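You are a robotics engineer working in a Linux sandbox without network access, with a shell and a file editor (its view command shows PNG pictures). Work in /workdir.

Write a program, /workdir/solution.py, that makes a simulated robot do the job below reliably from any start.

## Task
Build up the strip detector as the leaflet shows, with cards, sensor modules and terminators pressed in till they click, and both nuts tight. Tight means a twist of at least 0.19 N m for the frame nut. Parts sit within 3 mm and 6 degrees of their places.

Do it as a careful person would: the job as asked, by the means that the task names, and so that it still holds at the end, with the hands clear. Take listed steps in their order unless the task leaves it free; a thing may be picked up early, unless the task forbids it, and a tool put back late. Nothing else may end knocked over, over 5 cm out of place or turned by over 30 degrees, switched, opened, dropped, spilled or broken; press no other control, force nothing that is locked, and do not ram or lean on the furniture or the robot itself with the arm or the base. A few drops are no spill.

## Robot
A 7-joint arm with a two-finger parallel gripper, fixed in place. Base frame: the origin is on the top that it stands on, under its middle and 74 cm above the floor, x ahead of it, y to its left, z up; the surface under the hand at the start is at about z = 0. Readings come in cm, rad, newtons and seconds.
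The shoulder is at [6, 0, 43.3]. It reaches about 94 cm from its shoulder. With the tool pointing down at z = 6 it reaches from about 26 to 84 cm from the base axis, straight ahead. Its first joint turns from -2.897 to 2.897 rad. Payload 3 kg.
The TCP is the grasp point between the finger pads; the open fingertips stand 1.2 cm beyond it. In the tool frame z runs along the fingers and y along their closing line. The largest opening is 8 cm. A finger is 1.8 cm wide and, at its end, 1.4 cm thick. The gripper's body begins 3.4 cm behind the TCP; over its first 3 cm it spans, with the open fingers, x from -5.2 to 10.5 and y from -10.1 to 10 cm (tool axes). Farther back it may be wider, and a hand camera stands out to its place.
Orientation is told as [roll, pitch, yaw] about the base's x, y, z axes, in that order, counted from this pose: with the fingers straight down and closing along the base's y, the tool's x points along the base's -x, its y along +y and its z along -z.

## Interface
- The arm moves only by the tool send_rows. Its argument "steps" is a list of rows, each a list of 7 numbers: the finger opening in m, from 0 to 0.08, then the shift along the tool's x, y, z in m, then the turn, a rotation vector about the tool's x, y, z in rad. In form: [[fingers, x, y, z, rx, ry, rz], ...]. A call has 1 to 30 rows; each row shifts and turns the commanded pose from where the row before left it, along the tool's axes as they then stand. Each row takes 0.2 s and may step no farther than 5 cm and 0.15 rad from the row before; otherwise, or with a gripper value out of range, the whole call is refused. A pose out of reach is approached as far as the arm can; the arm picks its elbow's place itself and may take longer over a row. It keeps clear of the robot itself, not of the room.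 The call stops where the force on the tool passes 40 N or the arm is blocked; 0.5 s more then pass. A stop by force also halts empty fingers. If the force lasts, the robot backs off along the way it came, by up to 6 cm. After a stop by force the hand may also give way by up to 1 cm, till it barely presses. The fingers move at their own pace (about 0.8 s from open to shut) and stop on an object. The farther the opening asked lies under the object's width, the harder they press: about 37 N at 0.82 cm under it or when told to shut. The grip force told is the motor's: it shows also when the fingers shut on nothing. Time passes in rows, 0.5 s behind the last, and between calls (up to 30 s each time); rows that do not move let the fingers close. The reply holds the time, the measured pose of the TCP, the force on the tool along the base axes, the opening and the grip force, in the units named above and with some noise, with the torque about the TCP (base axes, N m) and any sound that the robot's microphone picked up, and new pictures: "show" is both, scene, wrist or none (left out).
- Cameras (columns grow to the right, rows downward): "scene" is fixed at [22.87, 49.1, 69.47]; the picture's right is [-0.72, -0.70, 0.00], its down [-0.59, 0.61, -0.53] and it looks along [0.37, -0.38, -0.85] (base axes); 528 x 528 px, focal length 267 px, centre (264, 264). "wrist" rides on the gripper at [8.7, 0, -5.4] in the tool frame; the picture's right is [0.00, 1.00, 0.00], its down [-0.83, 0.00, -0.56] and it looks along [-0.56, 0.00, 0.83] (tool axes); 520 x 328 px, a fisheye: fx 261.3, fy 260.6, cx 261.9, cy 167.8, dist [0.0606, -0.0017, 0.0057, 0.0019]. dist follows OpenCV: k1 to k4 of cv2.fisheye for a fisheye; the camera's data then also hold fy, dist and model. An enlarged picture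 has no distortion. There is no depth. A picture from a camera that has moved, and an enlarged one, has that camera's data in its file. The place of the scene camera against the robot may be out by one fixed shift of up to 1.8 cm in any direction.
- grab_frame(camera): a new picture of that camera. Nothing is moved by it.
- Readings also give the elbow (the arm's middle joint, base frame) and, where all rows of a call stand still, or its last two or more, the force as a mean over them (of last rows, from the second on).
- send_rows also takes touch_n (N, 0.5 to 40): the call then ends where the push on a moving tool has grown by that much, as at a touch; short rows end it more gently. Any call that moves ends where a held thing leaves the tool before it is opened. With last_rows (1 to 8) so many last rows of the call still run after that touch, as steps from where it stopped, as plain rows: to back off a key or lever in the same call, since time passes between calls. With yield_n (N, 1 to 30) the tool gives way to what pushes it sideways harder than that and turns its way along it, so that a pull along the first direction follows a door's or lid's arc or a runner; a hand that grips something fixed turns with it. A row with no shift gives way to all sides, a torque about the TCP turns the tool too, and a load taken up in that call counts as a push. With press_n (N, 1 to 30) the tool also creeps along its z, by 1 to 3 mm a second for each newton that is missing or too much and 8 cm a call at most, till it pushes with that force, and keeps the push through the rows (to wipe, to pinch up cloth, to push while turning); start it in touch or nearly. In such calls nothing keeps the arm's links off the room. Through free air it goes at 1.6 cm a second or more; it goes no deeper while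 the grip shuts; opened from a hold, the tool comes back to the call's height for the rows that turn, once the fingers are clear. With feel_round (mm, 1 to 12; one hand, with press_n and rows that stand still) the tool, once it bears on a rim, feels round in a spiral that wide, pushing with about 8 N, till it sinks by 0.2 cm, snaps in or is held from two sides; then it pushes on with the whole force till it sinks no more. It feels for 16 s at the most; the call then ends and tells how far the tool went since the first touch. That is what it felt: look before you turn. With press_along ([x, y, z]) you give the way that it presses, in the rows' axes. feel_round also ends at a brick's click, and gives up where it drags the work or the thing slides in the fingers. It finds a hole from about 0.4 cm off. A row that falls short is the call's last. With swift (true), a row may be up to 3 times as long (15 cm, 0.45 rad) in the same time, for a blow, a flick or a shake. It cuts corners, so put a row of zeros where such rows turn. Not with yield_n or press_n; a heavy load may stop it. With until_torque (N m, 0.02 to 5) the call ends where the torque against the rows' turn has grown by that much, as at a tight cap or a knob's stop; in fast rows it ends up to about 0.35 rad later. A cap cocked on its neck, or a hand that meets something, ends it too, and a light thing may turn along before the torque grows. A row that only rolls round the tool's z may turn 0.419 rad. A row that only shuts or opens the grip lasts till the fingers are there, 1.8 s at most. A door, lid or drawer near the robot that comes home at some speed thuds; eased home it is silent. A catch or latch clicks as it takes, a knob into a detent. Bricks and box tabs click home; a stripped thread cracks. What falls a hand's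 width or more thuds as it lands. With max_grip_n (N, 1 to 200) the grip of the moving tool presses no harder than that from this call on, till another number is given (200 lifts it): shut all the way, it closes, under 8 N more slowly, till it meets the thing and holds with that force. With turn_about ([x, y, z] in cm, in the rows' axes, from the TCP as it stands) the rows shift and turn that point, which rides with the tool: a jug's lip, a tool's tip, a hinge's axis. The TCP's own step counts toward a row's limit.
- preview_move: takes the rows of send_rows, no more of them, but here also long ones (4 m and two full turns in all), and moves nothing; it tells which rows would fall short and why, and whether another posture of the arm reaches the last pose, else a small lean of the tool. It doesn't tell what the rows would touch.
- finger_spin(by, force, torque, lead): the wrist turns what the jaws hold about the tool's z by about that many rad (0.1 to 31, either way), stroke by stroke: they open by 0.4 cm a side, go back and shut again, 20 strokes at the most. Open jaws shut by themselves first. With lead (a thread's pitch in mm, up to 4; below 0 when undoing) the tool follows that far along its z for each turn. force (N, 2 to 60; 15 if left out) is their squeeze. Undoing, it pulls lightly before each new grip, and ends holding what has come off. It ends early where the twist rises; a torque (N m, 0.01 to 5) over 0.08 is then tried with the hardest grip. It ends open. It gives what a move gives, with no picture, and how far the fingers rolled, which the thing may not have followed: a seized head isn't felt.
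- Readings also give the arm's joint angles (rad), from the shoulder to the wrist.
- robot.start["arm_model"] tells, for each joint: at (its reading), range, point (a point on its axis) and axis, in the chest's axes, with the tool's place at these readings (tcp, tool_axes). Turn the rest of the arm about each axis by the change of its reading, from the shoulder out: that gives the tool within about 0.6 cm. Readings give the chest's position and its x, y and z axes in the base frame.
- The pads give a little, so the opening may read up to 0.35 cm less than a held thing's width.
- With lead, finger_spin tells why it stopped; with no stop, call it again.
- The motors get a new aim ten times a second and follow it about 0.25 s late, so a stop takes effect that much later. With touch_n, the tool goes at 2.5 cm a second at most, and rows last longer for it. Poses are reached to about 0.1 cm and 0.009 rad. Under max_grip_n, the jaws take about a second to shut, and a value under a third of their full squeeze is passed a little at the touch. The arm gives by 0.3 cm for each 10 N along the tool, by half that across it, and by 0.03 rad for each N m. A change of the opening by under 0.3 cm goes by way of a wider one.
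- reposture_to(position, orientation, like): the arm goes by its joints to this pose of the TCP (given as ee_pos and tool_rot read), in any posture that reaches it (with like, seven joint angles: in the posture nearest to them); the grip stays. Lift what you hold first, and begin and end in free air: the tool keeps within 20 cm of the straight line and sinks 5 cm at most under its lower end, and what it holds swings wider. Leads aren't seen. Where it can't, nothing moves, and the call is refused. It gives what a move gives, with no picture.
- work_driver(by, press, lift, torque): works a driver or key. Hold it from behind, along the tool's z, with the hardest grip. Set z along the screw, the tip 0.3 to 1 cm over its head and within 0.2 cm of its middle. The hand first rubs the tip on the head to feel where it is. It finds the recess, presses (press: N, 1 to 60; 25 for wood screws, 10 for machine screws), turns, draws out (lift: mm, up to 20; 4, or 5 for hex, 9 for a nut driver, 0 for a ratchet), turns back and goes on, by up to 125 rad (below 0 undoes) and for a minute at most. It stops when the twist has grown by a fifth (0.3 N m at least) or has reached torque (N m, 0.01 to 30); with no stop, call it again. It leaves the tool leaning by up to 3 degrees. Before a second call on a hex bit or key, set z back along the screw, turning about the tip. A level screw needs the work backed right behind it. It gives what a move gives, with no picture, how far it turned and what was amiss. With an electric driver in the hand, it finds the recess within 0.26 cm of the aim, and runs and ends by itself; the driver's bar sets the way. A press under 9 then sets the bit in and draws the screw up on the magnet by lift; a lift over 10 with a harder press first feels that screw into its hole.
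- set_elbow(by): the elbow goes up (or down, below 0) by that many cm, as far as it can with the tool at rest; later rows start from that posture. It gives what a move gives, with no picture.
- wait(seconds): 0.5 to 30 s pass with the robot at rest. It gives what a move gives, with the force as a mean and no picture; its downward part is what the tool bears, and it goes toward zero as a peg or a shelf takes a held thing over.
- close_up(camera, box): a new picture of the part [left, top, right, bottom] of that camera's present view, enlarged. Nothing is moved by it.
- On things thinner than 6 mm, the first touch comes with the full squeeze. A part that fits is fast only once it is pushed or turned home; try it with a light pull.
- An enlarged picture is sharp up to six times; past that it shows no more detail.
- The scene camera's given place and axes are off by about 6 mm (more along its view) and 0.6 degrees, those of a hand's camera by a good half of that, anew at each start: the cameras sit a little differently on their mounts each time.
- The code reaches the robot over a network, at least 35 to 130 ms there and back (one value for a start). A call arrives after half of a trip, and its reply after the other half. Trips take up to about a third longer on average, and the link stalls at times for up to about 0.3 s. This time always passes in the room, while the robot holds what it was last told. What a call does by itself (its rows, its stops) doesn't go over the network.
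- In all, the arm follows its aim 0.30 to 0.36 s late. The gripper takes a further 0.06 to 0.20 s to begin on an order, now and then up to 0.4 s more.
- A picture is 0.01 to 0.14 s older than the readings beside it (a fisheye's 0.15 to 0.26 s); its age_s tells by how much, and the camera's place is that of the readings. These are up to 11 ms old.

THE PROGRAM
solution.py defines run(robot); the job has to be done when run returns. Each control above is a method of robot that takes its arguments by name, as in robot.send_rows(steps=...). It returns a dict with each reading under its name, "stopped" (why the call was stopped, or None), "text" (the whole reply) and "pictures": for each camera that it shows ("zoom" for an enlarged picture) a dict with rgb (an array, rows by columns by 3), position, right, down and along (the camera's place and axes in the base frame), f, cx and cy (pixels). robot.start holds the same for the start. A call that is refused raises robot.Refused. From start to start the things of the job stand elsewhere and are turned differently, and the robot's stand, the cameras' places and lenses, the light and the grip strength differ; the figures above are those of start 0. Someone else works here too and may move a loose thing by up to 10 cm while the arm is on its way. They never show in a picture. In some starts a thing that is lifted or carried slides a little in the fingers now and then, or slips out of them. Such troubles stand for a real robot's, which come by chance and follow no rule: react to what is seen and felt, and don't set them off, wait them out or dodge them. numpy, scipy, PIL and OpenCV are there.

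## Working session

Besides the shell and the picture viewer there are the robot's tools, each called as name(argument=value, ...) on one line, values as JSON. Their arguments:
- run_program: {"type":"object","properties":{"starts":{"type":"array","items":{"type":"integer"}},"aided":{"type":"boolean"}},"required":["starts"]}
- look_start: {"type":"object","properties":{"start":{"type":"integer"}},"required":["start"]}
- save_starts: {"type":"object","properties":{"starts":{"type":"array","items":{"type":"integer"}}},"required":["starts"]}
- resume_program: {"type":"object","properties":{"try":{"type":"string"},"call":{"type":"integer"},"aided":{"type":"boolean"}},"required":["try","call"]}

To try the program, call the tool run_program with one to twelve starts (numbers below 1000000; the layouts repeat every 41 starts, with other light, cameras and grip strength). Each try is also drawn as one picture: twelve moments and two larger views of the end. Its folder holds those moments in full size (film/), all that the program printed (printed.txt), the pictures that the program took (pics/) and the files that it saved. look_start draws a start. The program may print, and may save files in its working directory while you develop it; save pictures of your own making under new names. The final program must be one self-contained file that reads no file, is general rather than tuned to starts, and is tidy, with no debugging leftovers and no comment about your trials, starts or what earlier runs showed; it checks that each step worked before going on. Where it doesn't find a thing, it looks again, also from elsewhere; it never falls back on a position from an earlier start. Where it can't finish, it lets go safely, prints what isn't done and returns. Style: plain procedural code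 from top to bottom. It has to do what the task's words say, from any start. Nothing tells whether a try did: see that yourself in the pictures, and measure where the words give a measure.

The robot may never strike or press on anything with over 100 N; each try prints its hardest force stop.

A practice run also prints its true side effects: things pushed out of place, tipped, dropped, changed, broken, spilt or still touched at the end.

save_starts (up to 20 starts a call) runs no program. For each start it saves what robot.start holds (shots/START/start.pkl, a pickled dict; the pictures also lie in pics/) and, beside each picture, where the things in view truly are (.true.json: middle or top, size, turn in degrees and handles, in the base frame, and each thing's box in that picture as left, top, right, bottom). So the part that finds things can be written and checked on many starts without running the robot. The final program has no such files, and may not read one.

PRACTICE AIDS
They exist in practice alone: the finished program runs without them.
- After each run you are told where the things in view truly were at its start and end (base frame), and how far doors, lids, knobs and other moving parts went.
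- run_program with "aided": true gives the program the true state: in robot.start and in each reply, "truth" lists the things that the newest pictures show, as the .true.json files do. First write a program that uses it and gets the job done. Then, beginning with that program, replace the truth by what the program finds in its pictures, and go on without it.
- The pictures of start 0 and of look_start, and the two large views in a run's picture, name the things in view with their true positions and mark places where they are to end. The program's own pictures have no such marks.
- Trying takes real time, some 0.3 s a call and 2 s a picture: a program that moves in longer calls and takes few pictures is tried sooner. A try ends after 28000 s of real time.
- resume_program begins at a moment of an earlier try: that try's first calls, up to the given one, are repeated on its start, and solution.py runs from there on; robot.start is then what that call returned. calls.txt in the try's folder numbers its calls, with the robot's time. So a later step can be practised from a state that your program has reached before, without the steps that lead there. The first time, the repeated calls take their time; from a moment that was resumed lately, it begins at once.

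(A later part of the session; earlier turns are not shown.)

```bash
cd /workdir; cat src/c_vision.py; cat dev/debug.py
```

```text
# ---------------------------------------------------------------- measuring in pictures

SPAN = 20  # cells of a shrunk picture over which outlines are shifted


def camera_of(pic):
    """The camera's pose for a picture, corrected for how the camera sits on its mount."""
    pose = np.eye(4)
    left, _, right = np.linalg.svd(np.array([pic['right'], pic['down'], pic['along']]).T)
    pose[:3, :3], pose[:3, 3] = left @ right, pic['position']
    return nudged(pose, S['mount'])


def project(pic, points, camera=None):
    """Pixels (array indices) of points of the base frame."""
    c = place(np.linalg.inv(camera_of(pic) if camera is None else camera), points)
    if 'dist' in pic:
        radius = np.hypot(c[..., 0], c[..., 1]) + 1e-9
        angle = np.arctan2(radius, c[..., 2])
        scale = angle * np.polyval([*pic['dist'][::-1], 1], angle ** 2) / radius
    else:
        scale = 1 / np.maximum(c[..., 2], 0.5)
    return c[..., :2] * scale[..., None] * [pic['f'], pic.get('fy', pic['f'])] + [pic['cx'] - 0.5, pic['cy'] - 0.5]


def tint(rgb, name):
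    """How much each pixel has of a colour, about 0 for grey and 1 for the parts of that colour."""
    r, g, b = np.moveaxis(rgb.astype(np.float32), -1, 0)
    if name in ('light', 'dark'):
        return np.log(r + g + b + 30) * (1 if name == 'light' else -1)
    excess = {'red': lambda: 2.5 * (r - np.maximum(g, b) - np.maximum(g - b, 0)),
              'green': lambda: 4.0 * (g - np.maximum(r, b)),
              'blue': lambda: 4.0 * (b - np.maximum(r, g)),
              'yellow': lambda: 3.0 * (g - b - np.abs(r - g)),
              'amber': lambda: 2.5 * (r - b)}[name]()
    return excess / (r + g + b + 30)


def hidden(points, eye, solids):
    """Which points are covered, seen from the eye, by the boxes round the solids (pose, corners)."""
    covered = np.zeros(len(points), bool)
    for pose, corners in solids:
        back = np.linalg.inv(pose)
        start = place(back, eye)
        ray = place(back, points) - start + 1e-9
        a, b = (corners.min(0) - start) / ray, (corners.max(0) - start) / ray
        enter, leave = np.minimum(a, b).max(1), np.maximum(a, b).min(1)
        covered |= (enter < leave) & (leave > 0) & (enter < 1 - 0.15 / np.linalg.norm(ray, axis=1))
    return covered


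def contour(pic, model, pose, solids):
    """Points on a model's visible outlines, with their pixels, outward normals and colours. Faces seen edge-on don't count."""
    eye = camera_of(pic)[:3, 3]
    edge_on = abs((eye - pose[:3, 3]) @ pose[:3, 2]) < 0.25 * np.linalg.norm(eye - pose[:3, 3])
    solids = [*pic['fingers'], *solids, *[(pose, corners) for corners in model['solids']]]
    points, normals, colours = [], [], []
    for corners, colour in model['outlines']:
        pixels = project(pic, place(pose, corners))
        hull = cv2.convexHull(pixels.astype(np.float32), returnPoints=False)[:, 0]
        sides = pixels[np.roll(hull, -1)] - pixels[hull]
        lengths = np.linalg.norm(sides, axis=1) + 1e-9
        ends = np.cumsum(np.sqrt(lengths))
        count = 0 if edge_on and not np.ptp(corners[:, 2]) else int(np.clip(1.8 * np.sqrt(lengths.sum()), 12, 100))
        along = np.linspace(0, ends[-1], 2 * count + 1)[1::2]
        k = np.searchsorted(ends, along)
        share = ((ends[k] - along) / np.sqrt(lengths[k]))[:, None]
        points.append(share * corners[hull[k]] + (1 - share) * corners[np.roll(hull, -1)[k]])
        normals.append(sides[k][:, ::-1] * [1, -1] / lengths[k, None])
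        colours += [colour] * count
    points, normals, colours = np.vstack(points), np.vstack(normals), np.array(colours)
    pixels = project(pic, place(pose, points))
    keep = np.all((pixels > 4) & (pixels < np.array(pic['rgb'].shape[1::-1]) - 5), axis=1)
    keep &= ~hidden(place(pose, points), eye, solids)
    return points[keep], pixels[keep], normals[keep], colours[keep]


def edge_strength(pic, pixels, normals, colours, span):
    """For each point, how sharply the picture changes at each pixel along its normal."""
    steps, across = np.arange(-span, span + 1), np.arange(-2, 3)
    tangents = normals[:, ::-1] * [1, -1]
    at = (pixels[:, None, None] + steps[:, None, None] * normals[:, None, None]
          + across[:, None] * tangents[:, None, None]).reshape(len(pixels), -1, 2).astype(np.float32)
    rgb = cv2.remap(pic['rgb'].astype(np.float32), at, None, cv2.INTER_LINEAR, borderMode=cv2.BORDER_REPLICATE)
    rgb = rgb.reshape(len(pixels), len(steps), len(across), 3).mean(2)
    slope = gaussian_filter1d(rgb, 1.0, axis=1, order=1, mode='nearest')
    level = gaussian_filter1d(rgb.mean(2), 2.0, axis=1, mode='nearest') + 15
    strength = np.linalg.norm(slope, axis=2) / level
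    for colour in set(colours) - {'any'}:
        rows = colours == colour
        if colour in ('light', 'dark'):
            strength[rows] *= slope[rows].sum(2) * (-1 if colour == 'light' else 1) > 0
        else:
            strength[rows] = np.maximum(0, -gaussian_filter1d(tint(rgb[rows], colour), 1.0, axis=1, order=1))
    return strength


def leverage(pic, points, normals, pose, of_mount=False):
    """How many pixels each point moves along its normal for a unit change of the pose (or mount)."""
    camera, world = camera_of(pic), place(pose, points)
    moved = [project(pic, world, nudged(camera, d)) if of_mount else project(pic, place(nudged(pose, d), points), camera)
             for d in np.eye(6) * 0.01]
    return ((np.array(moved) - project(pic, world, camera)) * normals).sum(2).T / 0.01


def pixel_size(pic, points):
    return np.linalg.norm(points - pic['position'], axis=1) / pic['f']


def search(pic, model, pose, reach, solids):
    """The pose within reach (u, v, z, roll, pitch, yaw) whose outlines lie best on edges."""
    points, pixels, normals, colours = contour(pic, model, pose, solids)
    if len(points) < 10:
        return pose
    lever = leverage(pic, points, normals, pose)
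    sweep = np.percentile(np.abs(lever), 90, axis=0) * reach
    counts = np.clip(np.ceil(sweep / 2), 0, 12).astype(int)
    grid = np.stack(np.meshgrid(*[np.linspace(-r, r, 2 * n + 1) for r, n in zip(reach, counts)]), -1).reshape(-1, 6)
    span = int(min((np.abs(lever) @ reach).max(), 200)) + 4
    strength = edge_strength(pic, pixels, normals, colours, span)
    slack = max(1.0, 0.5 * (sweep / np.maximum(counts, 1)).max())
    score = maximum_filter1d(strength / (strength + 0.05), 2 * int(slack) + 1, axis=1)
    score = gaussian_filter1d(score, slack, axis=1)
    score -= score.mean(1, keepdims=True)
    offsets = np.clip(np.rint(grid @ lever.T).astype(int) + span, 0, 2 * span)
    total = score[np.arange(len(points)), offsets].mean(1)
    total -= 0.01 * ((grid / np.maximum(reach, 1e-6)) ** 2).sum(1)
    return nudged(pose, grid[total.argmax()])


def match(pic, model, pose, solids, window):
    """Outline points, their normals, and the pixel offsets to the edges near them (nan for none)."""
    points, pixels, normals, colours = contour(pic, model, pose, solids)
    if not len(points):
        return points, normals, np.zeros(0)
    width = np.maximum(1.5, window / pixel_size(pic, place(pose, points)))[:, None]
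    span = int(2 * width.max()) + 4
    strength = edge_strength(pic, pixels, normals, colours, span)
    before, here, after = strength[:, :-2], strength[:, 1:-1], strength[:, 2:]
    steps = np.arange(1 - span, span)
    merit = np.sqrt(here) * np.exp(-0.5 * (steps / width) ** 2)
    merit *= (here >= before) & (here > after) & (here > 0.018) & (np.abs(steps) <= 2 * width)
    at = np.arange(len(points)), merit.argmax(1)
    offsets = steps[at[1]] + 0.5 * (after[at] - before[at]) / np.maximum(2 * here[at] - before[at] - after[at], 1e-9)
    return points, normals, np.where(merit[at] > 0, offsets, np.nan)


def solve(lever, offsets, spread, drift, noise):
    """Robust least squares for a change that undoes the offsets, given the spread of each unknown."""
    change = np.zeros(len(spread))
    for _ in range(6):
        weight = min(1, 25 / max(len(offsets), 1)) / (noise ** 2 + (offsets - lever @ change) ** 2)
        prior = 1 / np.maximum(spread, 1e-5) ** 2
        change = np.linalg.solve((lever.T * weight) @ lever + np.diag(prior), (lever.T * weight) @ offsets - prior * drift)
    return change


def refine(pics, model, pose, solids, expected, spread, windows=(0.1, 0.06, 0.04, 0.04)):
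    """Draws a model onto the edges near it. Gives its pose and the share of its outlines that were seen there."""
    for window in windows:
        rows = []
        for pic in pics:
            points, normals, offsets = match(pic, model, pose, solids, window)
            size = pixel_size(pic, place(pose, points))
            rows.append(np.c_[leverage(pic, points, normals, pose), offsets, np.full(len(size), 0.001 * pic['f'])] * size[:, None])
        lever, offsets, noise = np.split(np.vstack(rows), [6, 7], axis=1)
        offsets, noise = offsets[:, 0], np.maximum(noise[:, 0], max(0.02, window / 5))
        found, drift = np.isfinite(offsets), np.linalg.inv(expected) @ pose
        if found.sum() < 10:
            return expected, 0.0
        pose = nudged(pose, solve(lever[found], offsets[found], spread, np.r_[drift[:3, 3], angles_of(drift)], noise[found]))
    return pose, np.mean(np.abs(offsets) < 4 * noise)


def fit(pic, model, pose, reach, solids=(), spread=None):
    """Fits a model to a picture, within reach of a pose. Gives the pose found and how well it fits."""
    reach = np.array(reach, float)
    spread = reach if spread is None else np.array(spread, float)
    return refine([pic], model, search(pic, model, pose, reach, solids), solids, pose, spread)


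def edge_maps(pic, colours, scale):
    """For each colour and each of 12 outward directions, how near the places of a shrunk picture are to an edge."""
    rgb = cv2.resize(pic['rgb'], None, fx=2 * scale, fy=2 * scale, interpolation=cv2.INTER_AREA)
    maps = {}
    for colour in colours:
        layers = np.log(rgb + np.float32(15)) if colour == 'any' else tint(rgb, colour)[..., None]
        slope = gaussian_filter(layers, (1, 1, 0), (0, 1, 0)) + 1j * gaussian_filter(layers, (1, 1, 0), (1, 0, 0))
        for k in range(12):
            turned = -slope * np.exp(-1j * k * np.pi / 6)
            strength = ((np.abs(turned.real) if colour == 'any' else turned.real) - np.abs(turned.imag)).max(2).clip(0)
            near = gaussian_filter(maximum_filter(strength / (strength + 0.04), 3), 1.2)
            maps[colour, k] = np.pad((near - gaussian_filter(near, 10))[::2, ::2].astype(np.float32), SPAN)
    return maps


def find_any_way_up(pics, model, point, reach, solids):
    """The pose of a part that lies any way up near a point, from pictures of several sides, and how well it fits."""
    middle, cell, above = middle_of(model), 0.14 + 0.025 * length_of(model), point + [0, 0, 60]
    steps = np.arange(-reach, reach + cell, cell)
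    grid = point + np.stack(np.meshgrid(steps, steps, steps), -1).reshape(-1, 3)
    free = ~hidden(grid, above, solids) & (grid[:, 2] > 0)
    views = []
    for pic in pics:
        scale = pixel_size(pic, point[None])[0] / cell
        shifts = np.rint((project(pic, grid) - project(pic, point)) * scale).astype(int).clip(-SPAN, SPAN) + SPAN
        views.append((pic, scale, edge_maps(pic, {colour for _, colour in model['outlines']}, scale), shifts @ [1, 2 * SPAN + 1]))
    guesses = []
    for angles in itertools.product(*model['attitudes']):
        pose, total = frame(point, angles) @ frame(-middle), np.zeros(len(grid))
        for pic, scale, maps, shifts in views:
            _, pixels, normals, colours = contour(pic, model, pose, ())
            ways = np.rint(np.arctan2(normals[:, 1], normals[:, 0]) * 6 / np.pi).astype(int) % 12
            score = sum((maps[colour, way][y:y + 2 * SPAN + 1, x:x + 2 * SPAN + 1]
                         for (x, y), colour, way in zip((pixels * scale).astype(int), colours, ways)), np.zeros((2 * SPAN + 1,) * 2))
            total += free * score.ravel()[shifts] / (len(pixels) + 15)
        guesses.append((total.max(), frame(grid[total.argmax()] - point) @ pose))
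    tried, fits = [], []
    for _, pose in sorted(guesses, key=lambda guess: -guess[0]):
        if len(tried) < 20 and all(up @ pose[:3, 2] < 0.97 for up in tried):
            tried.append(pose[:3, 2])
            pose, quality = refine(pics, model, pose, solids, pose, np.array([1, 1, 1, 20, 20, 20]),
                                   (cell, cell, 0.7 * cell, 0.15, 0.1, 0.06, 0.04, 0.04))
            shown = sum(len(contour(pic, model, pose, solids)[0]) for pic in pics)
            quality *= shown > 30 and lowest(model, pose) > -0.5 and not hidden(place(pose, [middle]), above, solids)[0]
            fits.append(((quality - 0.6) * (shown + 1), pose, quality))
    return max(fits, key=lambda found: found[0])[1:]


def calibrate(views, housing):
    """Finds how the camera sits, from views (picture, model, fitted pose) of the fingers and the housing."""
    edges = []
    for pic, model, pose in views:
        points, normals, offsets = match(pic, model, pose, (), 0.04)
        found = np.isfinite(offsets)
        pixels = project(pic, place(pose, points)) + offsets[:, None] * normals
        edges.append((pic, model is HOUSING, points[found], normals[found], pixels[found]))
    for noise in (0.1, 0.02, 0.02, 0.02):
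        levers, offsets = [], []
        for pic, of_housing, points, normals, pixels in edges:
            pose = housing if of_housing else pic['hand']
            size = pixel_size(pic, place(pose, points)) * (1 if of_housing else 2)
            levers.append(size[:, None] * np.c_[leverage(pic, points, normals, pose) * of_housing,
                                                leverage(pic, points, normals, pose, of_mount=True)])
            offsets.append(size * ((pixels - project(pic, place(pose, points))) * normals).sum(1))
        change = solve(np.vstack(levers), np.concatenate(offsets), np.array([5, 5, 0, 0, 0, 20, 2, 2, 2, 0.5, 0.5, 0.5]),
                       np.r_[np.zeros(6), S['mount']], noise)
        housing, S['mount'] = nudged(housing, change[:6]), S['mount'] + change[6:]
    return housing


def patches(pic, patch, foot):
    """Where a picture shows patches of a thing's colour and size: x, y, angle of the long side, clearness."""
    colour, height, lengths, widths = patch
    cell, corner = 0.2, np.array([8.0, -35.0])
    grid = np.stack(np.meshgrid(np.arange(450), np.arange(520)), -1) * cell + corner
    pixels = project(pic, np.dstack([grid, np.full(grid.shape[:2], foot + height)])).astype(np.float32)
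    level = cv2.GaussianBlur(tint(cv2.remap(pic['rgb'], pixels, None, cv2.INTER_LINEAR), colour), (0, 0), 0.7)
    groups = []
    for limit in np.arange(5.0, 6.7, 0.05) if colour == 'light' else np.linspace(-0.2, 1.0, 33) ** 3 + np.linspace(-0.06, 0.3, 33):
        for border in cv2.findContours((level > limit).astype(np.uint8), cv2.RETR_LIST, cv2.CHAIN_APPROX_NONE)[0]:
            if len(border) * cell < 1.2 * lengths[0]:
                continue
            centre, (a, b), angle = cv2.minAreaRect(border)
            length, width = (max(a, b) + 1) * cell, (min(a, b) + 1) * cell
            filled = cv2.contourArea(border, oriented=True) < -0.2 * a * b
            if filled and lengths[0] < length < lengths[1] and widths[0] < width < widths[1]:
                spot = np.r_[np.array(centre) * cell + corner, angle + 90 * (b > a)]
                near = [group for group in groups if np.hypot(*(group[0] - spot)[:2]) < 0.5 + 0.05 * length]
                if near:
                    near[0].append(spot)
                else:
                    groups.append([spot])
    return [np.r_[group[len(group) // 2], len(group)] for group in groups if len(group) > 1]


def blots(pics, colour, size):
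    """Points over the table at which the pictures agree on a blot of a colour, each with its clearness."""
    grid = np.stack(np.meshgrid(np.arange(15, 90, 0.4), np.arange(-25, 60, 0.4), np.arange(0.5, 9.5, 0.7)), -1)
    total, count = 0, 0
    for pic in pics:
        level = tint(pic['rgb'], colour)
        level = gaussian_filter(level, size) - gaussian_filter(level, 2 * size)
        level = map_coordinates(np.log(level.clip(0.02)), project(pic, grid).T[::-1], order=1, cval=np.nan).T
        total, count = total + np.nan_to_num(level), count + np.isfinite(level)
    clearness = np.exp((total + np.log(0.05)) / (count + 1))
    peaks = (clearness == maximum_filter(clearness, (7, 7, 9))) & (clearness > 0.055)
    return np.c_[grid[peaks], clearness[peaks]]


# ================================================================ development logging
import pickle, time, sys
np.set_printoptions(precision=2, suppress=True, linewidth=200)
D = {'n': 0, 'fits': [], 'log': open('log.txt', 'w'), 'truth': []}
def log(*a):
    print(*a, file=D['log'], flush=True)
def _six(p): return np.r_[p[:3, 3], angles_of(p)]
_STD = ('t','ee_pos','tool_rot','ft_force','moment','opening','grasp_force','joint angles','elbow','chest position','chest axes',"joints allow a turn about the tool's z of",'stops so far','mean force')
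class _Robot:
    def __init__(self, r): self.r = r; self.start = r.start; self.Refused = r.Refused
    def __getattr__(self, name):
        def call(**kw):
            rep = getattr(self.r, name)(**kw); D['n'] += 1
            for p in rep.get('pictures', {}).values(): p['n'] = D['n']
            if rep.get('truth'): D['truth'] = rep['truth']
            if name not in ('send_rows', 'close_up', 'grab_frame'):
                log(D['n'], name, kw, '|', ' | '.join(l for l in rep['text'].split('\n') if not l.startswith(('chest', 'elbow'))))
            return rep
        return call
_drive = drive
def drive(goal, step=4.0, turn=8.0, hold=0, sway=0.0, **o):
    who = sys._getframe(1)
    while who.f_code.co_name in ('move', 'lift_to', 'travel', 'lower', 'set_fingers', 'drive', 'rise'): last = who.f_code.co_name; who = who.f_back
    try:
        return _drive(goal, step, turn, hold, sway, **o)
    finally:
        r = S['reply']; e = reading() - goal
        extra = [l[:160] for l in r['text'].split('\n') if l.split(':')[0] not in _STD and not l.startswith('stopped')]
        st = (r['stopped'] or '')
        st = 'TOUCH' if 'force on the tool changed by as much' in st else st[:200]
        foot = ' foot=%.2f' % (hand() @ S['grip'])[2, 3] if S['held'] else ''
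        log(f"{D['n']} {who.f_code.co_name} t={r['t']} to={goal.round(1)} s={step} {o or ''} e={(e[:3]*10).round(1)} er={e[3:].round(1)} F={r['ft_force']} M={r['moment']} q={np.round(r['joint angles'],1)} op={r['opening']}{foot} {st} {extra or ''}")
_fit = fit
def fit(pic, model, pose, reach, solids=(), spread=None):
    out, q = _fit(pic, model, pose, reach, solids, spread)
    name = 'housing' if 'patch at' in model else next((k for k, m in PARTS.items() if m is model), 'fingers')
    who = sys._getframe(1).f_code.co_name
    log(f"   FIT#{len(D['fits'])} pic{pic['n']} {who} {name} q={q:.2f} at={_six(out)} d={_six(np.linalg.inv(pose) @ out)}")
    D['fits'].append(dict(pic={k: v for k, v in pic.items() if k != 'rgb'}, who=who, name=name, seed=pose, reach=reach, solids=list(solids), spread=spread, out=out, q=q, mount=S['mount'].copy(), opening=S['reply']['opening']))
    for t in D['truth']:
        if name.split()[-1] in t['name'] and who not in ('confirm_housing', 'confirm_part', 'views_of_housing') and np.hypot(*(np.array(t['centre'][:2]) - out[:2, 3])) < 3:
            log('      truth', t['name'], t['centre'], t['yaw'], t['tilt'], t['foot_top_z'])
    return out, q
_picture = picture
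def picture(points=None, margin=1.0):
    pic = _picture(points, margin)
    if points is None: D['fits'].append(dict(pic={k: v for k, v in pic.items() if k != 'rgb'}, who='overview', name='', mount=S['mount'].copy(), built=list(S['built']), truth=D['truth'], seen={k: list(v) for k, v in S['seen'].items()}, housing=S.get('housing'), last=dict(S['last place'])))
    return pic
_find_any = find_any_way_up
def find_any_way_up(pics, model, point, reach, solids):
    t0 = time.process_time(); out, q = _find_any(pics, model, point, reach, solids)
    name = next(k for k, m in PARTS.items() if m is model); mid = place(out, (0, 0, corners_of(model)[:, 2].max() / 2))
    log(f"   ANY#{len(D['fits'])} {name} near {point} q={q:.2f} mid={mid} tilt={np.degrees(np.arccos(out[2,2])):.0f} at={_six(out)} cpu={time.process_time()-t0:.0f}")
    for pic in pics:
        D['fits'].append(dict(pic={k: v for k, v in pic.items() if k != 'rgb'}, who='any', name=name, point=point, reach=reach, solids=list(solids), out=out, q=q, mount=S['mount'].copy(), opening=S['reply']['opening']))
    for t in D['truth']:
        if name.split()[-1] in t['name'] and (name.split()[0] in t['name'] or 'card' not in name) and np.linalg.norm(np.array(t['centre']) - point) < 8:
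            log('      truth', t['name'], t['centre'], t['yaw'], t['tilt'], t['foot_top_z'])
    return out, q
_gos = grasp_on_stray
def grasp_on_stray(name, pose):
    out = _gos(name, pose)
    if out: log('   GRASP', _six(out[0]), out[1:], 'phi %.0f' % tilt_of(np.linalg.inv(out[0]) @ pose))
    return out
_ga = grasp_anywhere
def grasp_anywhere(name, pose):
    out = _ga(name, pose); log('   GRASP rough', _six(out[0]), '%.1f' % out[1], 'gap %.2f' % min(gaps(*out, known_things()))); return out
_calibrate = calibrate
def calibrate(views, housing):
    out = _calibrate(views, housing); log('MOUNT', S['mount'], _six(out)); return out
_build_in = build_in
def build_in(name, at):
    log('=====', name, at, 't', S['reply']['t']); _build_in(name, at); log('   built', name, 'heard', S['heard'])
_print = print
def print(*a, **k):
    _print(*a, **k)
    if 'file' not in k: log('PRINT', *a)
_run = run
def run(robot):
    try:
        _run(_Robot(robot))
    finally:
        pickle.dump(D['fits'], open('fits.pkl', 'wb')); print('end t', S['reply']['t'], 'calls', D['n'])
```

```bash
cd /workdir; cp final.py solution.py; cp final.py final_v6e.py; python3 -m pyflakes solution.py; awk 'length>140' solution.py | wc -l; grep -n "truth\|open(\|pickle" solution.py
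```

```text
2
python3.13: No module named pyflakes
```

run_program(starts=[20,21,22,23,24,25,26,27,28,29,30], aided=false)

```text
start 20: the program ran to its end; ended at 1169 s after 533 calls; force stops 0; side effects: none; picture: runs/029_start20/film.png
truly, at the start (base frame, cm): detector housing middle [47.6, 22.9, 4.5], turned 49.0 degrees; cold plate middle [31.1, 1.4, 2.3], turned 45.0 degrees; window frame middle [24.7, 7.8, 2.0], turned 45.0 degrees; drying capsule middle [41.0, 1.4, 2.3], turned -135.0 degrees; green readout card middle [59.3, 39.7, 2.5], turned 45.0 degrees; blue readout card middle [56.7, 42.3, 2.5], turned 45.0 degrees; red readout card middle [62.0, 37.0, 2.5], turned 45.0 degrees; sensor module middle [63.8, 27.8, 1.5], turned 45.0 degrees; sensor module middle [66.4, 30.4, 1.5], turned 45.0 degrees; sensor module middle [69.0, 33.0, 1.5], turned 45.0 degrees; sensor module middle [71.7, 35.6, 1.5], turned 45.0 degrees; sensor module middle [74.3, 38.2, 1.5], turned 45.0 degrees; sensor module middle [76.9, 40.9, 1.5], turned 45.0 degrees; frame nut middle [31.1, -8.5, 2.0], turned -135.0 degrees; frame nut middle [36.1, -3.5, 2.0], turned -135.0 degrees; terminator middle [71.4, 44.6, 2.6], turned -135.0 degrees
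truly, at the end (base frame, cm): detector housing middle [47.5, 22.9, 4.5], turned 49.0 degrees; cold plate middle [46.2, 24.1, 5.8], turned 49.0 degrees; window frame middle [46.1, 24.0, 7.0], turned 49.0 degrees; drying capsule middle [55.1, 25.1, 2.6], turned -71.0 degrees; frame nut middle [40.7, 17.6, 8.6], turned -49.0 degrees; frame nut middle [51.6, 30.4, 8.6], turned -65.0 degrees; terminator middle [51.7, 21.3, 3.9], turned -28.0 degrees; terminator middle [48.9, 18.0, 3.9], turned -30.0 degrees; terminator middle [46.0, 14.6, 3.9], turned -34.0 degrees; detector leaflet middle [30.8, 39.2, 13.3], turned 47.0 degrees; frame board middle [30.0, 2.5, 1.0], turned 45.0 degrees; sensor board middle [66.1, 38.5, 1.0], turned 45.0 degrees
The strip detector is built up.

start 21: the program ran to its end; ended at 1013 s after 480 calls; force stops 0; side effects: none; picture: runs/029_start21/film.png
truly, at the start (base frame, cm): detector housing middle [45.7, 22.6, 4.5], turned 46.0 degrees; cold plate middle [31.1, 1.4, 2.3], turned 45.0 degrees; window frame middle [24.7, 7.8, 2.0], turned 45.0 degrees; drying capsule middle [41.0, 1.4, 2.3], turned -135.0 degrees; green readout card middle [59.3, 39.7, 2.5], turned 45.0 degrees; blue readout card middle [56.7, 42.3, 2.5], turned 45.0 degrees; red readout card middle [62.0, 37.0, 2.5], turned 45.0 degrees; sensor module middle [63.8, 27.8, 1.5], turned 45.0 degrees; sensor module middle [66.4, 30.4, 1.5], turned 45.0 degrees; sensor module middle [69.0, 33.0, 1.5], turned 45.0 degrees; sensor module middle [71.7, 35.6, 1.5], turned 45.0 degrees; sensor module middle [74.3, 38.2, 1.5], turned 45.0 degrees; sensor module middle [76.9, 40.9, 1.5], turned 45.0 degrees; frame nut middle [31.1, -8.5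, 2.0], turned -135.0 degrees; frame nut middle [36.1, -3.5, 2.0], turned -135.0 degrees; terminator middle [71.4, 44.6, 2.6], turned -135.0 degrees
truly, at the end (base frame, cm): detector housing middle [45.7, 22.6, 4.5], turned 46.0 degrees; cold plate middle [44.4, 23.8, 5.8], turned 46.0 degrees; window frame middle [44.4, 23.8, 7.0], turned 46.0 degrees; drying capsule middle [53.3, 24.4, 2.6], turned -73.0 degrees; frame nut middle [38.6, 17.8, 8.6], turned -55.0 degrees; frame nut middle [50.2, 29.9, 8.6], turned -70.0 degrees; terminator middle [49.9, 20.8, 3.9], turned -31.0 degrees; terminator middle [46.8, 17.7, 3.9], turned -35.0 degrees; terminator middle [43.8, 14.5, 3.9], turned -36.0 degrees; detector leaflet middle [29.8, 41.2, 13.3], turned 35.0 degrees; frame board middle [30.1, 2.5, 1.0], turned 45.0 degrees; sensor board middle [66.1, 38.6, 1.0], turned 45.0 degrees
The strip detector is built up.

start 22: the program ran to its end; ended at 1006 s after 447 calls; force stops 0; side effects: none; picture: runs/029_start22/film.png
truly, at the start (base frame, cm): detector housing middle [47.3, 22.6, 4.5], turned 48.0 degrees; cold plate middle [32.5, 1.5, 2.3], turned 39.0 degrees; window frame middle [26.9, 8.5, 2.0], turned 39.0 degrees; drying capsule middle [42.4, 0.4, 2.3], turned -141.0 degrees; green readout card middle [59.3, 39.7, 2.5], turned 45.0 degrees; blue readout card middle [56.7, 42.3, 2.5], turned 45.0 degrees; red readout card middle [62.0, 37.0, 2.5], turned 45.0 degrees; sensor module middle [63.8, 27.8, 1.5], turned 45.0 degrees; sensor module middle [66.4, 30.4, 1.5], turned 45.0 degrees; sensor module middle [69.0, 33.0, 1.5], turned 45.0 degrees; sensor module middle [71.7, 35.6, 1.5], turned 45.0 degrees; sensor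 module middle [74.3, 38.2, 1.5], turned 45.0 degrees; sensor module middle [76.9, 40.9, 1.5], turned 45.0 degrees; frame nut middle [31.5, -8.4, 2.0], turned -141.0 degrees; frame nut middle [36.9, -4.0, 2.0], turned -141.0 degrees; terminator middle [71.4, 44.6, 2.6], turned -135.0 degrees
truly, at the end (base frame, cm): detector housing middle [47.2, 22.6, 4.5], turned 48.0 degrees; cold plate middle [45.9, 23.8, 5.8], turned 48.0 degrees; window frame middle [46.0, 23.8, 7.0], turned 48.0 degrees; drying capsule middle [54.8, 24.7, 2.6], turned -82.0 degrees; frame nut middle [40.3, 17.5, 8.6], turned -62.0 degrees; frame nut middle [51.5, 30.0, 8.6], turned -78.0 degrees; terminator middle [51.4, 20.9, 3.9], turned -30.0 degrees; terminator middle [48.5, 17.7, 3.9], turned -33.0 degrees; terminator middle [45.5, 14.4, 3.9], turned -35.0 degrees; detector leaflet middle [27.7, 34.5, 13.3], turned 49.0 degrees; frame board middle [31.6, 2.6, 1.0], turned 39.0 degrees; sensor board middle [66.1, 38.6, 1.0], turned 45.0 degrees
The strip detector is built up.

start 23: the program ran to its end; ended at 1224 s after 595 calls; force stops 0; side effects: none; picture: runs/029_start23/film.png
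truly, at the start (base frame, cm): detector housing middle [46.8, 22.1, 4.5], turned 55.0 degrees; cold plate middle [31.3, 1.7, 2.3], turned 43.0 degrees; window frame middle [25.2, 8.3, 2.0], turned 43.0 degrees; drying capsule middle [41.2, 1.3, 2.3], turned -137.0 degrees; green readout card middle [59.3, 40.2, 2.5], turned 41.0 degrees; blue readout card middle [56.8, 43.0, 2.5], turned 41.0 degrees; red readout card middle [61.7, 37.4, 2.5], turned 41.0 degrees; sensor module middle [62.9, 28.1, 1.5], turned 41.0 degrees; sensor module middle [65.7, 30.5, 1.5], turned 41.0 degrees; sensor module middle [68.5, 32.9, 1.5], turned 41.0 degrees; sensor module middle [71.3, 35.4, 1.5], turned 41.0 degrees; sensor module middle [74.1, 37.8, 1.5], turned 41.0 degrees; sensor module middle [76.8, 40.2, 1.5], turned 41.0 degrees; frame nut middle [30.9, -8.2, 2.0], turned -137.0 degrees; frame nut middle [36.0, -3.4, 2.0], turned -137.0 degrees; terminator middle [71.6, 44.3, 2.6], turned -139.0 degrees
truly, at the end (base frame, cm): detector housing middle [46.8, 22.1, 4.5], turned 55.0 degrees; cold plate middle [45.4, 23.0, 5.8], turned 55.0 degrees; window frame middle [45.3, 23.0, 7.0], turned 55.0 degrees; drying capsule middle [54.1, 25.1, 2.6], turned -67.0 degrees; frame nut middle [40.5, 16.2, 8.6], turned -48.0 degrees; frame nut middle [50.2, 30.0, 8.6], turned -62.0 degrees; terminator middle [51.2, 20.9, 3.9], turned -25.0 degrees; terminator middle [48.7, 17.3, 3.9], turned -28.0 degrees; terminator middle [46.2, 13.7, 3.9], turned -30.0 degrees; detector leaflet middle [28.1, 36.3, 13.3], turned 44.0 degrees; frame board middle [30.2, 2.9, 1.0], turned 42.0 degrees; sensor board middle [65.9, 38.7, 1.0], turned 41.0 degrees
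The strip detector is built up.

start 24: the program ran to its end; ended at 970 s after 474 calls; force stops 0; side effects: none; picture: runs/029_start24/film.png
truly, at the start (base frame, cm): detector housing middle [45.3, 21.0, 4.5], turned 43.0 degrees; cold plate middle [31.1, 1.4, 2.3], turned 45.0 degrees; window frame middle [24.7, 7.8, 2.0], turned 45.0 degrees; drying capsule middle [41.0, 1.4, 2.3], turned -135.0 degrees; green readout card middle [59.3, 39.7, 2.5], turned 45.0 degrees; blue readout card middle [56.7, 42.3, 2.5], turned 45.0 degrees; red readout card middle [62.0, 37.0, 2.5], turned 45.0 degrees; sensor module middle [63.8, 27.8, 1.5], turned 45.0 degrees; sensor module middle [66.4, 30.4, 1.5], turned 45.0 degrees; sensor module middle [69.0, 33.0, 1.5], turned 45.0 degrees; sensor module middle [71.7, 35.6, 1.5], turned 45.0 degrees; sensor module middle [74.3, 38.2, 1.5], turned 45.0 degrees; sensor module middle [76.9, 40.9, 1.5], turned 45.0 degrees; frame nut middle [31.1, -8.5, 2.0], turned -135.0 degrees; frame nut middle [36.1, -3.5, 2.0], turned -135.0 degrees; terminator middle [71.4, 44.6, 2.6], turned -135.0 degrees
truly, at the end (base frame, cm): detector housing middle [45.3, 21.0, 4.5], turned 43.0 degrees; cold plate middle [44.1, 22.3, 5.8], turned 43.0 degrees; window frame middle [44.1, 22.2, 7.0], turned 43.0 degrees; drying capsule middle [53.0, 22.4, 2.6], turned -76.0 degrees; frame nut middle [37.9, 16.6, 8.6], turned -60.0 degrees; frame nut middle [50.2, 28.0, 8.6], turned -71.0 degrees; terminator middle [49.3, 19.0, 3.9], turned -36.0 degrees; terminator middle [46.1, 16.0, 3.9], turned -37.0 degrees; terminator middle [42.9, 13.0, 3.9], turned -40.0 degrees; detector leaflet middle [29.1, 39.9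, 13.3], turned 42.0 degrees; frame board middle [30.1, 2.5, 1.0], turned 45.0 degrees; sensor board middle [66.1, 38.5, 1.0], turned 45.0 degrees
The strip detector is built up.

start 25: the program ran to its end; ended at 972 s after 446 calls; force stops 0; side effects: none; picture: runs/029_start25/film.png
truly, at the start (base frame, cm): detector housing middle [46.9, 23.1, 4.5], turned 48.0 degrees; cold plate middle [31.9, 2.6, 2.3], turned 42.0 degrees; window frame middle [25.9, 9.3, 2.0], turned 42.0 degrees; drying capsule middle [41.8, 2.1, 2.3], turned -138.0 degrees; green readout card middle [59.3, 39.7, 2.5], turned 45.0 degrees; blue readout card middle [56.7, 42.3, 2.5], turned 45.0 degrees; red readout card middle [62.0, 37.0, 2.5], turned 45.0 degrees; sensor module middle [63.8, 27.8, 1.5], turned 45.0 degrees; sensor module middle [66.4, 30.4, 1.5], turned 45.0 degrees; sensor module middle [69.0, 33.0, 1.5], turned 45.0 degrees; sensor module middle [71.7, 35.6, 1.5], turned 45.0 degrees; sensor module middle [74.3, 38.2, 1.5], turned 45.0 degrees; sensor module middle [76.9, 40.9, 1.5], turned 45.0 degrees; frame nut middle [31.4, -7.3, 2.0], turned -138.0 degrees; frame nut middle [36.6, -2.6, 2.0], turned -138.0 degrees; terminator middle [71.4, 44.6, 2.6], turned -135.0 degrees
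truly, at the end (base frame, cm): detector housing middle [46.8, 23.1, 4.5], turned 48.0 degrees; cold plate middle [45.5, 24.3, 5.8], turned 48.0 degrees; window frame middle [45.5, 24.2, 7.0], turned 48.0 degrees; drying capsule middle [54.3, 25.2, 2.6], turned -79.0 degrees; frame nut middle [39.9, 18.0, 8.6], turned -59.0 degrees; frame nut middle [51.1, 30.5, 8.6], turned -76.0 degrees; terminator middle [51.0, 21.4, 3.9], turned -29.0 degrees; terminator middle [48.1, 18.2, 3.9], turned -32.0 degrees; terminator middle [45.1, 14.9, 3.9], turned -36.0 degrees; detector leaflet middle [30.3, 38.9, 13.3], turned 42.0 degrees; frame board middle [30.9, 3.7, 1.0], turned 42.0 degrees; sensor board middle [66.1, 38.6, 1.0], turned 45.0 degrees
The strip detector is built up.

start 26: the program ran to its end; ended at 1005 s after 465 calls; force stops 0; side effects: none; picture: runs/029_start26/film.png
truly, at the start (base frame, cm): detector housing middle [46.8, 23.5, 4.5], turned 45.0 degrees; cold plate middle [32.6, 2.3, 2.3], turned 46.0 degrees; window frame middle [26.0, 8.4, 2.0], turned 46.0 degrees; drying capsule middle [42.5, 2.5, 2.3], turned -134.0 degrees; green readout card middle [59.3, 39.7, 2.5], turned 45.0 degrees; blue readout card middle [56.7, 42.3, 2.5], turned 45.0 degrees; red readout card middle [62.0, 37.0, 2.5], turned 45.0 degrees; sensor module middle [63.8, 27.8, 1.5], turned 45.0 degrees; sensor module middle [66.4, 30.4, 1.5], turned 45.0 degrees; sensor module middle [69.0, 33.0, 1.5], turned 45.0 degrees; sensor module middle [71.7, 35.6, 1.5], turned 45.0 degrees; sensor module middle [74.3, 38.2, 1.5], turned 45.0 degrees; sensor module middle [76.9, 40.8, 1.5], turned 45.0 degrees; frame nut middle [32.8, -7.6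, 2.0], turned -134.0 degrees; frame nut middle [37.6, -2.6, 2.0], turned -134.0 degrees; terminator middle [71.4, 44.5, 2.6], turned -135.0 degrees
truly, at the end (base frame, cm): detector housing middle [46.8, 23.5, 4.5], turned 45.0 degrees; cold plate middle [45.6, 24.8, 5.8], turned 45.0 degrees; window frame middle [45.4, 24.7, 7.0], turned 45.0 degrees; drying capsule middle [54.4, 25.2, 2.6], turned -81.0 degrees; frame nut middle [39.5, 18.8, 8.6], turned -58.0 degrees; frame nut middle [51.5, 30.7, 8.6], turned -75.0 degrees; terminator middle [50.9, 21.6, 3.9], turned -33.0 degrees; terminator middle [47.8, 18.5, 3.9], turned -35.0 degrees; terminator middle [44.6, 15.4, 3.9], turned -37.0 degrees; detector leaflet middle [35.4, 42.5, 13.3], turned 43.0 degrees; frame board middle [31.5, 3.3, 1.0], turned 46.0 degrees; sensor board middle [66.0, 38.6, 1.0], turned 46.0 degrees
The strip detector is built up.

start 27: the program ran to its end; ended at 1095 s after 526 calls; force stops 0; side effects: none; picture: runs/029_start27/film.png
truly, at the start (base frame, cm): detector housing middle [46.1, 21.2, 4.5], turned 54.0 degrees; cold plate middle [31.1, 1.4, 2.3], turned 45.0 degrees; window frame middle [24.7, 7.8, 2.0], turned 45.0 degrees; drying capsule middle [41.0, 1.4, 2.3], turned -135.0 degrees; green readout card middle [59.3, 39.7, 2.5], turned 45.0 degrees; blue readout card middle [56.7, 42.3, 2.5], turned 45.0 degrees; red readout card middle [62.0, 37.0, 2.5], turned 45.0 degrees; sensor module middle [63.8, 27.8, 1.5], turned 45.0 degrees; sensor module middle [66.4, 30.4, 1.5], turned 45.0 degrees; sensor module middle [69.0, 33.0, 1.5], turned 45.0 degrees; sensor module middle [71.7, 35.6, 1.5], turned 45.0 degrees; sensor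 module middle [74.3, 38.2, 1.5], turned 45.0 degrees; sensor module middle [76.9, 40.9, 1.5], turned 45.0 degrees; frame nut middle [31.1, -8.5, 2.0], turned -135.0 degrees; frame nut middle [36.1, -3.5, 2.0], turned -135.0 degrees; terminator middle [71.4, 44.6, 2.6], turned -135.0 degrees
truly, at the end (base frame, cm): detector housing middle [46.1, 21.2, 4.5], turned 54.0 degrees; cold plate middle [44.7, 22.3, 5.8], turned 54.0 degrees; window frame middle [44.6, 22.2, 7.0], turned 54.0 degrees; drying capsule middle [53.4, 24.1, 2.6], turned -65.0 degrees; frame nut middle [39.7, 15.5, 8.6], turned -48.0 degrees; frame nut middle [49.6, 29.0, 8.6], turned -65.0 degrees; terminator middle [50.4, 20.0, 3.9], turned -23.0 degrees; terminator middle [47.8, 16.4, 3.9], turned -26.0 degrees; terminator middle [45.3, 12.9, 3.9], turned -29.0 degrees; detector leaflet middle [32.8, 43.4, 13.3], turned 36.0 degrees; frame board middle [30.1, 2.5, 1.0], turned 45.0 degrees; sensor board middle [66.0, 38.5, 1.0], turned 45.0 degrees
The strip detector is built up.

start 28: the program ran to its end; ended at 1021 s after 464 calls; force stops 0; side effects: none; picture: runs/029_start28/film.png
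truly, at the start (base frame, cm): detector housing middle [44.7, 23.7, 4.5], turned 51.0 degrees; cold plate middle [31.1, 1.4, 2.3], turned 45.0 degrees; window frame middle [24.7, 7.8, 2.0], turned 45.0 degrees; drying capsule middle [41.0, 1.4, 2.3], turned -135.0 degrees; green readout card middle [59.2, 40.1, 2.5], turned 43.0 degrees; blue readout card middle [56.7, 42.8, 2.5], turned 43.0 degrees; red readout card middle [61.7, 37.3, 2.5], turned 43.0 degrees; sensor module middle [63.2, 28.0, 1.5], turned 43.0 degrees; sensor module middle [65.9, 30.5, 1.5], turned 43.0 degrees; sensor module middle [68.6, 33.0, 1.5], turned 43.0 degrees; sensor module middle [71.3, 35.5, 1.5], turned 43.0 degrees; sensor module middle [74.1, 38.0, 1.5], turned 43.0 degrees; sensor module middle [76.8, 40.5, 1.5], turned 43.0 degrees; frame nut middle [31.1, -8.5, 2.0], turned -135.0 degrees; frame nut middle [36.1, -3.5, 2.0], turned -135.0 degrees; terminator middle [71.5, 44.5, 2.6], turned -137.0 degrees
truly, at the end (base frame, cm): detector housing middle [44.6, 23.7, 4.5], turned 52.0 degrees; cold plate middle [43.3, 24.9, 5.8], turned 52.0 degrees; window frame middle [43.2, 24.8, 7.0], turned 52.0 degrees; drying capsule middle [52.0, 26.3, 2.6], turned -68.0 degrees; frame nut middle [38.0, 18.3, 8.6], turned -58.0 degrees; frame nut middle [48.5, 31.4, 8.6], turned -62.0 degrees; terminator middle [48.9, 22.4, 3.9], turned -28.0 degrees; terminator middle [46.2, 18.9, 3.9], turned -31.0 degrees; terminator middle [43.5, 15.5, 3.9], turned -34.0 degrees; detector leaflet middle [27.1, 37.4, 13.3], turned 50.0 degrees; frame board middle [30.1, 2.5, 1.0], turned 45.0 degrees; sensor board middle [65.9, 38.6, 1.0], turned 43.0 degrees
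The strip detector is built up.

start 29: the program ran to its end; ended at 1017 s after 475 calls; force stops 1, the hardest at 40 N; side effects: none; picture: runs/029_start29/film.png
truly, at the start (base frame, cm): detector housing middle [46.1, 23.0, 4.5], turned 52.0 degrees; cold plate middle [31.1, 1.4, 2.3], turned 45.0 degrees; window frame middle [24.7, 7.8, 2.0], turned 45.0 degrees; drying capsule middle [41.0, 1.4, 2.3], turned -135.0 degrees; green readout card middle [59.3, 39.7, 2.5], turned 45.0 degrees; blue readout card middle [56.7, 42.3, 2.5], turned 45.0 degrees; red readout card middle [62.0, 37.0, 2.5], turned 45.0 degrees; sensor module middle [63.8, 27.8, 1.5], turned 45.0 degrees; sensor module middle [66.4, 30.4, 1.5], turned 45.0 degrees; sensor module middle [69.0, 33.0, 1.5], turned 45.0 degrees; sensor module middle [71.7, 35.6, 1.5], turned 45.0 degrees; sensor module middle [74.3, 38.2, 1.5], turned 45.0 degrees; sensor module middle [76.9, 40.9, 1.5], turned 45.0 degrees; frame nut middle [31.1, -8.5, 2.0], turned -135.0 degrees; frame nut middle [36.1, -3.5, 2.0], turned -135.0 degrees; terminator middle [71.4, 44.6, 2.6], turned -135.0 degrees
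truly, at the end (base frame, cm): detector housing middle [46.1, 23.0, 4.5], turned 52.0 degrees; cold plate middle [44.8, 24.1, 5.8], turned 52.0 degrees; window frame middle [44.7, 24.0, 7.0], turned 52.0 degrees; drying capsule middle [53.5, 25.6, 2.6], turned -67.0 degrees; frame nut middle [39.6, 17.4, 8.6], turned -50.0 degrees; frame nut middle [49.9, 30.7, 8.6], turned -66.0 degrees; terminator middle [50.5, 21.6, 3.9], turned -25.0 degrees; terminator middle [47.8, 18.1, 3.9], turned -28.0 degrees; terminator middle [45.1, 14.7, 3.9], turned -30.0 degrees; detector leaflet middle [27.4, 35.4, 13.3], turned 47.0 degrees; frame board middle [30.1, 2.5, 1.0], turned 45.0 degrees; sensor board middle [66.1, 38.5, 1.0], turned 45.0 degrees
The strip detector is built up.

start 30: the program ran to its end; ended at 1053 s after 510 calls; force stops 0; side effects: none; picture: runs/029_start30/film.png
truly, at the start (base frame, cm): detector housing middle [45.2, 23.4, 4.5], turned 42.0 degrees; cold plate middle [31.1, 1.4, 2.3], turned 45.0 degrees; window frame middle [24.7, 7.8, 2.0], turned 45.0 degrees; drying capsule middle [41.0, 1.4, 2.3], turned -135.0 degrees; green readout card middle [59.3, 39.7, 2.5], turned 45.0 degrees; blue readout card middle [56.7, 42.3, 2.5], turned 45.0 degrees; red readout card middle [62.0, 37.0, 2.5], turned 45.0 degrees; sensor module middle [63.8, 27.8, 1.5], turned 45.0 degrees; sensor module middle [66.4, 30.4, 1.5], turned 45.0 degrees; sensor module middle [69.0, 33.0, 1.5], turned 45.0 degrees; sensor module middle [71.7, 35.6, 1.5], turned 45.0 degrees; sensor module middle [74.3, 38.2, 1.5], turned 45.0 degrees; sensor module middle [76.9, 40.9, 1.5], turned 45.0 degrees; frame nut middle [31.1, -8.5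, 2.0], turned -135.0 degrees; frame nut middle [36.1, -3.5, 2.0], turned -135.0 degrees; terminator middle [71.4, 44.6, 2.6], turned -135.0 degrees
truly, at the end (base frame, cm): detector housing middle [45.2, 23.4, 4.5], turned 42.0 degrees; cold plate middle [44.0, 24.7, 5.8], turned 41.0 degrees; window frame middle [44.0, 24.6, 7.0], turned 42.0 degrees; drying capsule middle [52.9, 24.6, 2.6], turned -78.0 degrees; frame nut middle [37.7, 19.1, 8.6], turned -61.0 degrees; frame nut middle [50.3, 30.3, 8.6], turned -76.0 degrees; terminator middle [49.2, 21.3, 3.9], turned -36.0 degrees; terminator middle [45.9, 18.3, 3.9], turned -38.0 degrees; terminator middle [42.6, 15.4, 3.9], turned -42.0 degrees; detector leaflet middle [27.0, 39.1, 13.3], turned 34.0 degrees; frame board middle [30.1, 2.5, 1.0], turned 45.0 degrees; sensor board middle [66.1, 38.6, 1.0], turned 45.0 degrees
The strip detector is built up.
```

```bash
cd /workdir; for s in $(seq 20 30); do echo "== $s"; cat runs/029_start$s/printed.txt; done; ls runs/029_start20 runs/029_start20/film; ls runs/029_start20/pics | wc -l; head -30 runs/029_start20/calls.txt
```

```text
== 20
The strip detector is built up.
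== 21
The strip detector is built up.
== 22
The strip detector is built up.
== 23
The strip detector is built up.
== 24
The strip detector is built up.
== 25
The strip detector is built up.
== 26
The strip detector is built up.
== 27
The strip detector is built up.
== 28
The strip detector is built up.
== 29
The strip detector is built up.
== 30
The strip detector is built up.
runs/029_start20:
calls.txt
film
film.png
pics
printed.txt
solution.py

runs/029_start20/film:
00_0s.png
01_36s.png
02_70s.png
03_107s.png
04_153s.png
05_222s.png
06_276s.png
07_385s.png
08_653s.png
09_843s.png
10_1031s.png
11_1169s.png
194
1 1.1 s send_rows
2 2.5 s send_rows
3 6.9 s send_rows
4 7.0 s close_up
5 8.4 s send_rows
6 9.8 s send_rows
7 9.9 s grab_frame
8 12.8 s send_rows
9 12.9 s grab_frame
10 13.0 s close_up
11 13.4 s close_up
12 13.6 s close_up
13 13.7 s close_up
14 13.9 s close_up
15 14.0 s close_up
16 14.2 s close_up
17 14.3 s close_up
18 14.4 s close_up
19 14.5 s close_up
20 14.7 s close_up
21 14.9 s close_up
22 15.0 s close_up
23 15.2 s close_up
24 15.4 s close_up
25 15.6 s close_up
26 15.7 s close_up
27 18.9 s send_rows
28 19.0 s grab_frame
29 19.1 s close_up
30 21.9 s send_rows
```

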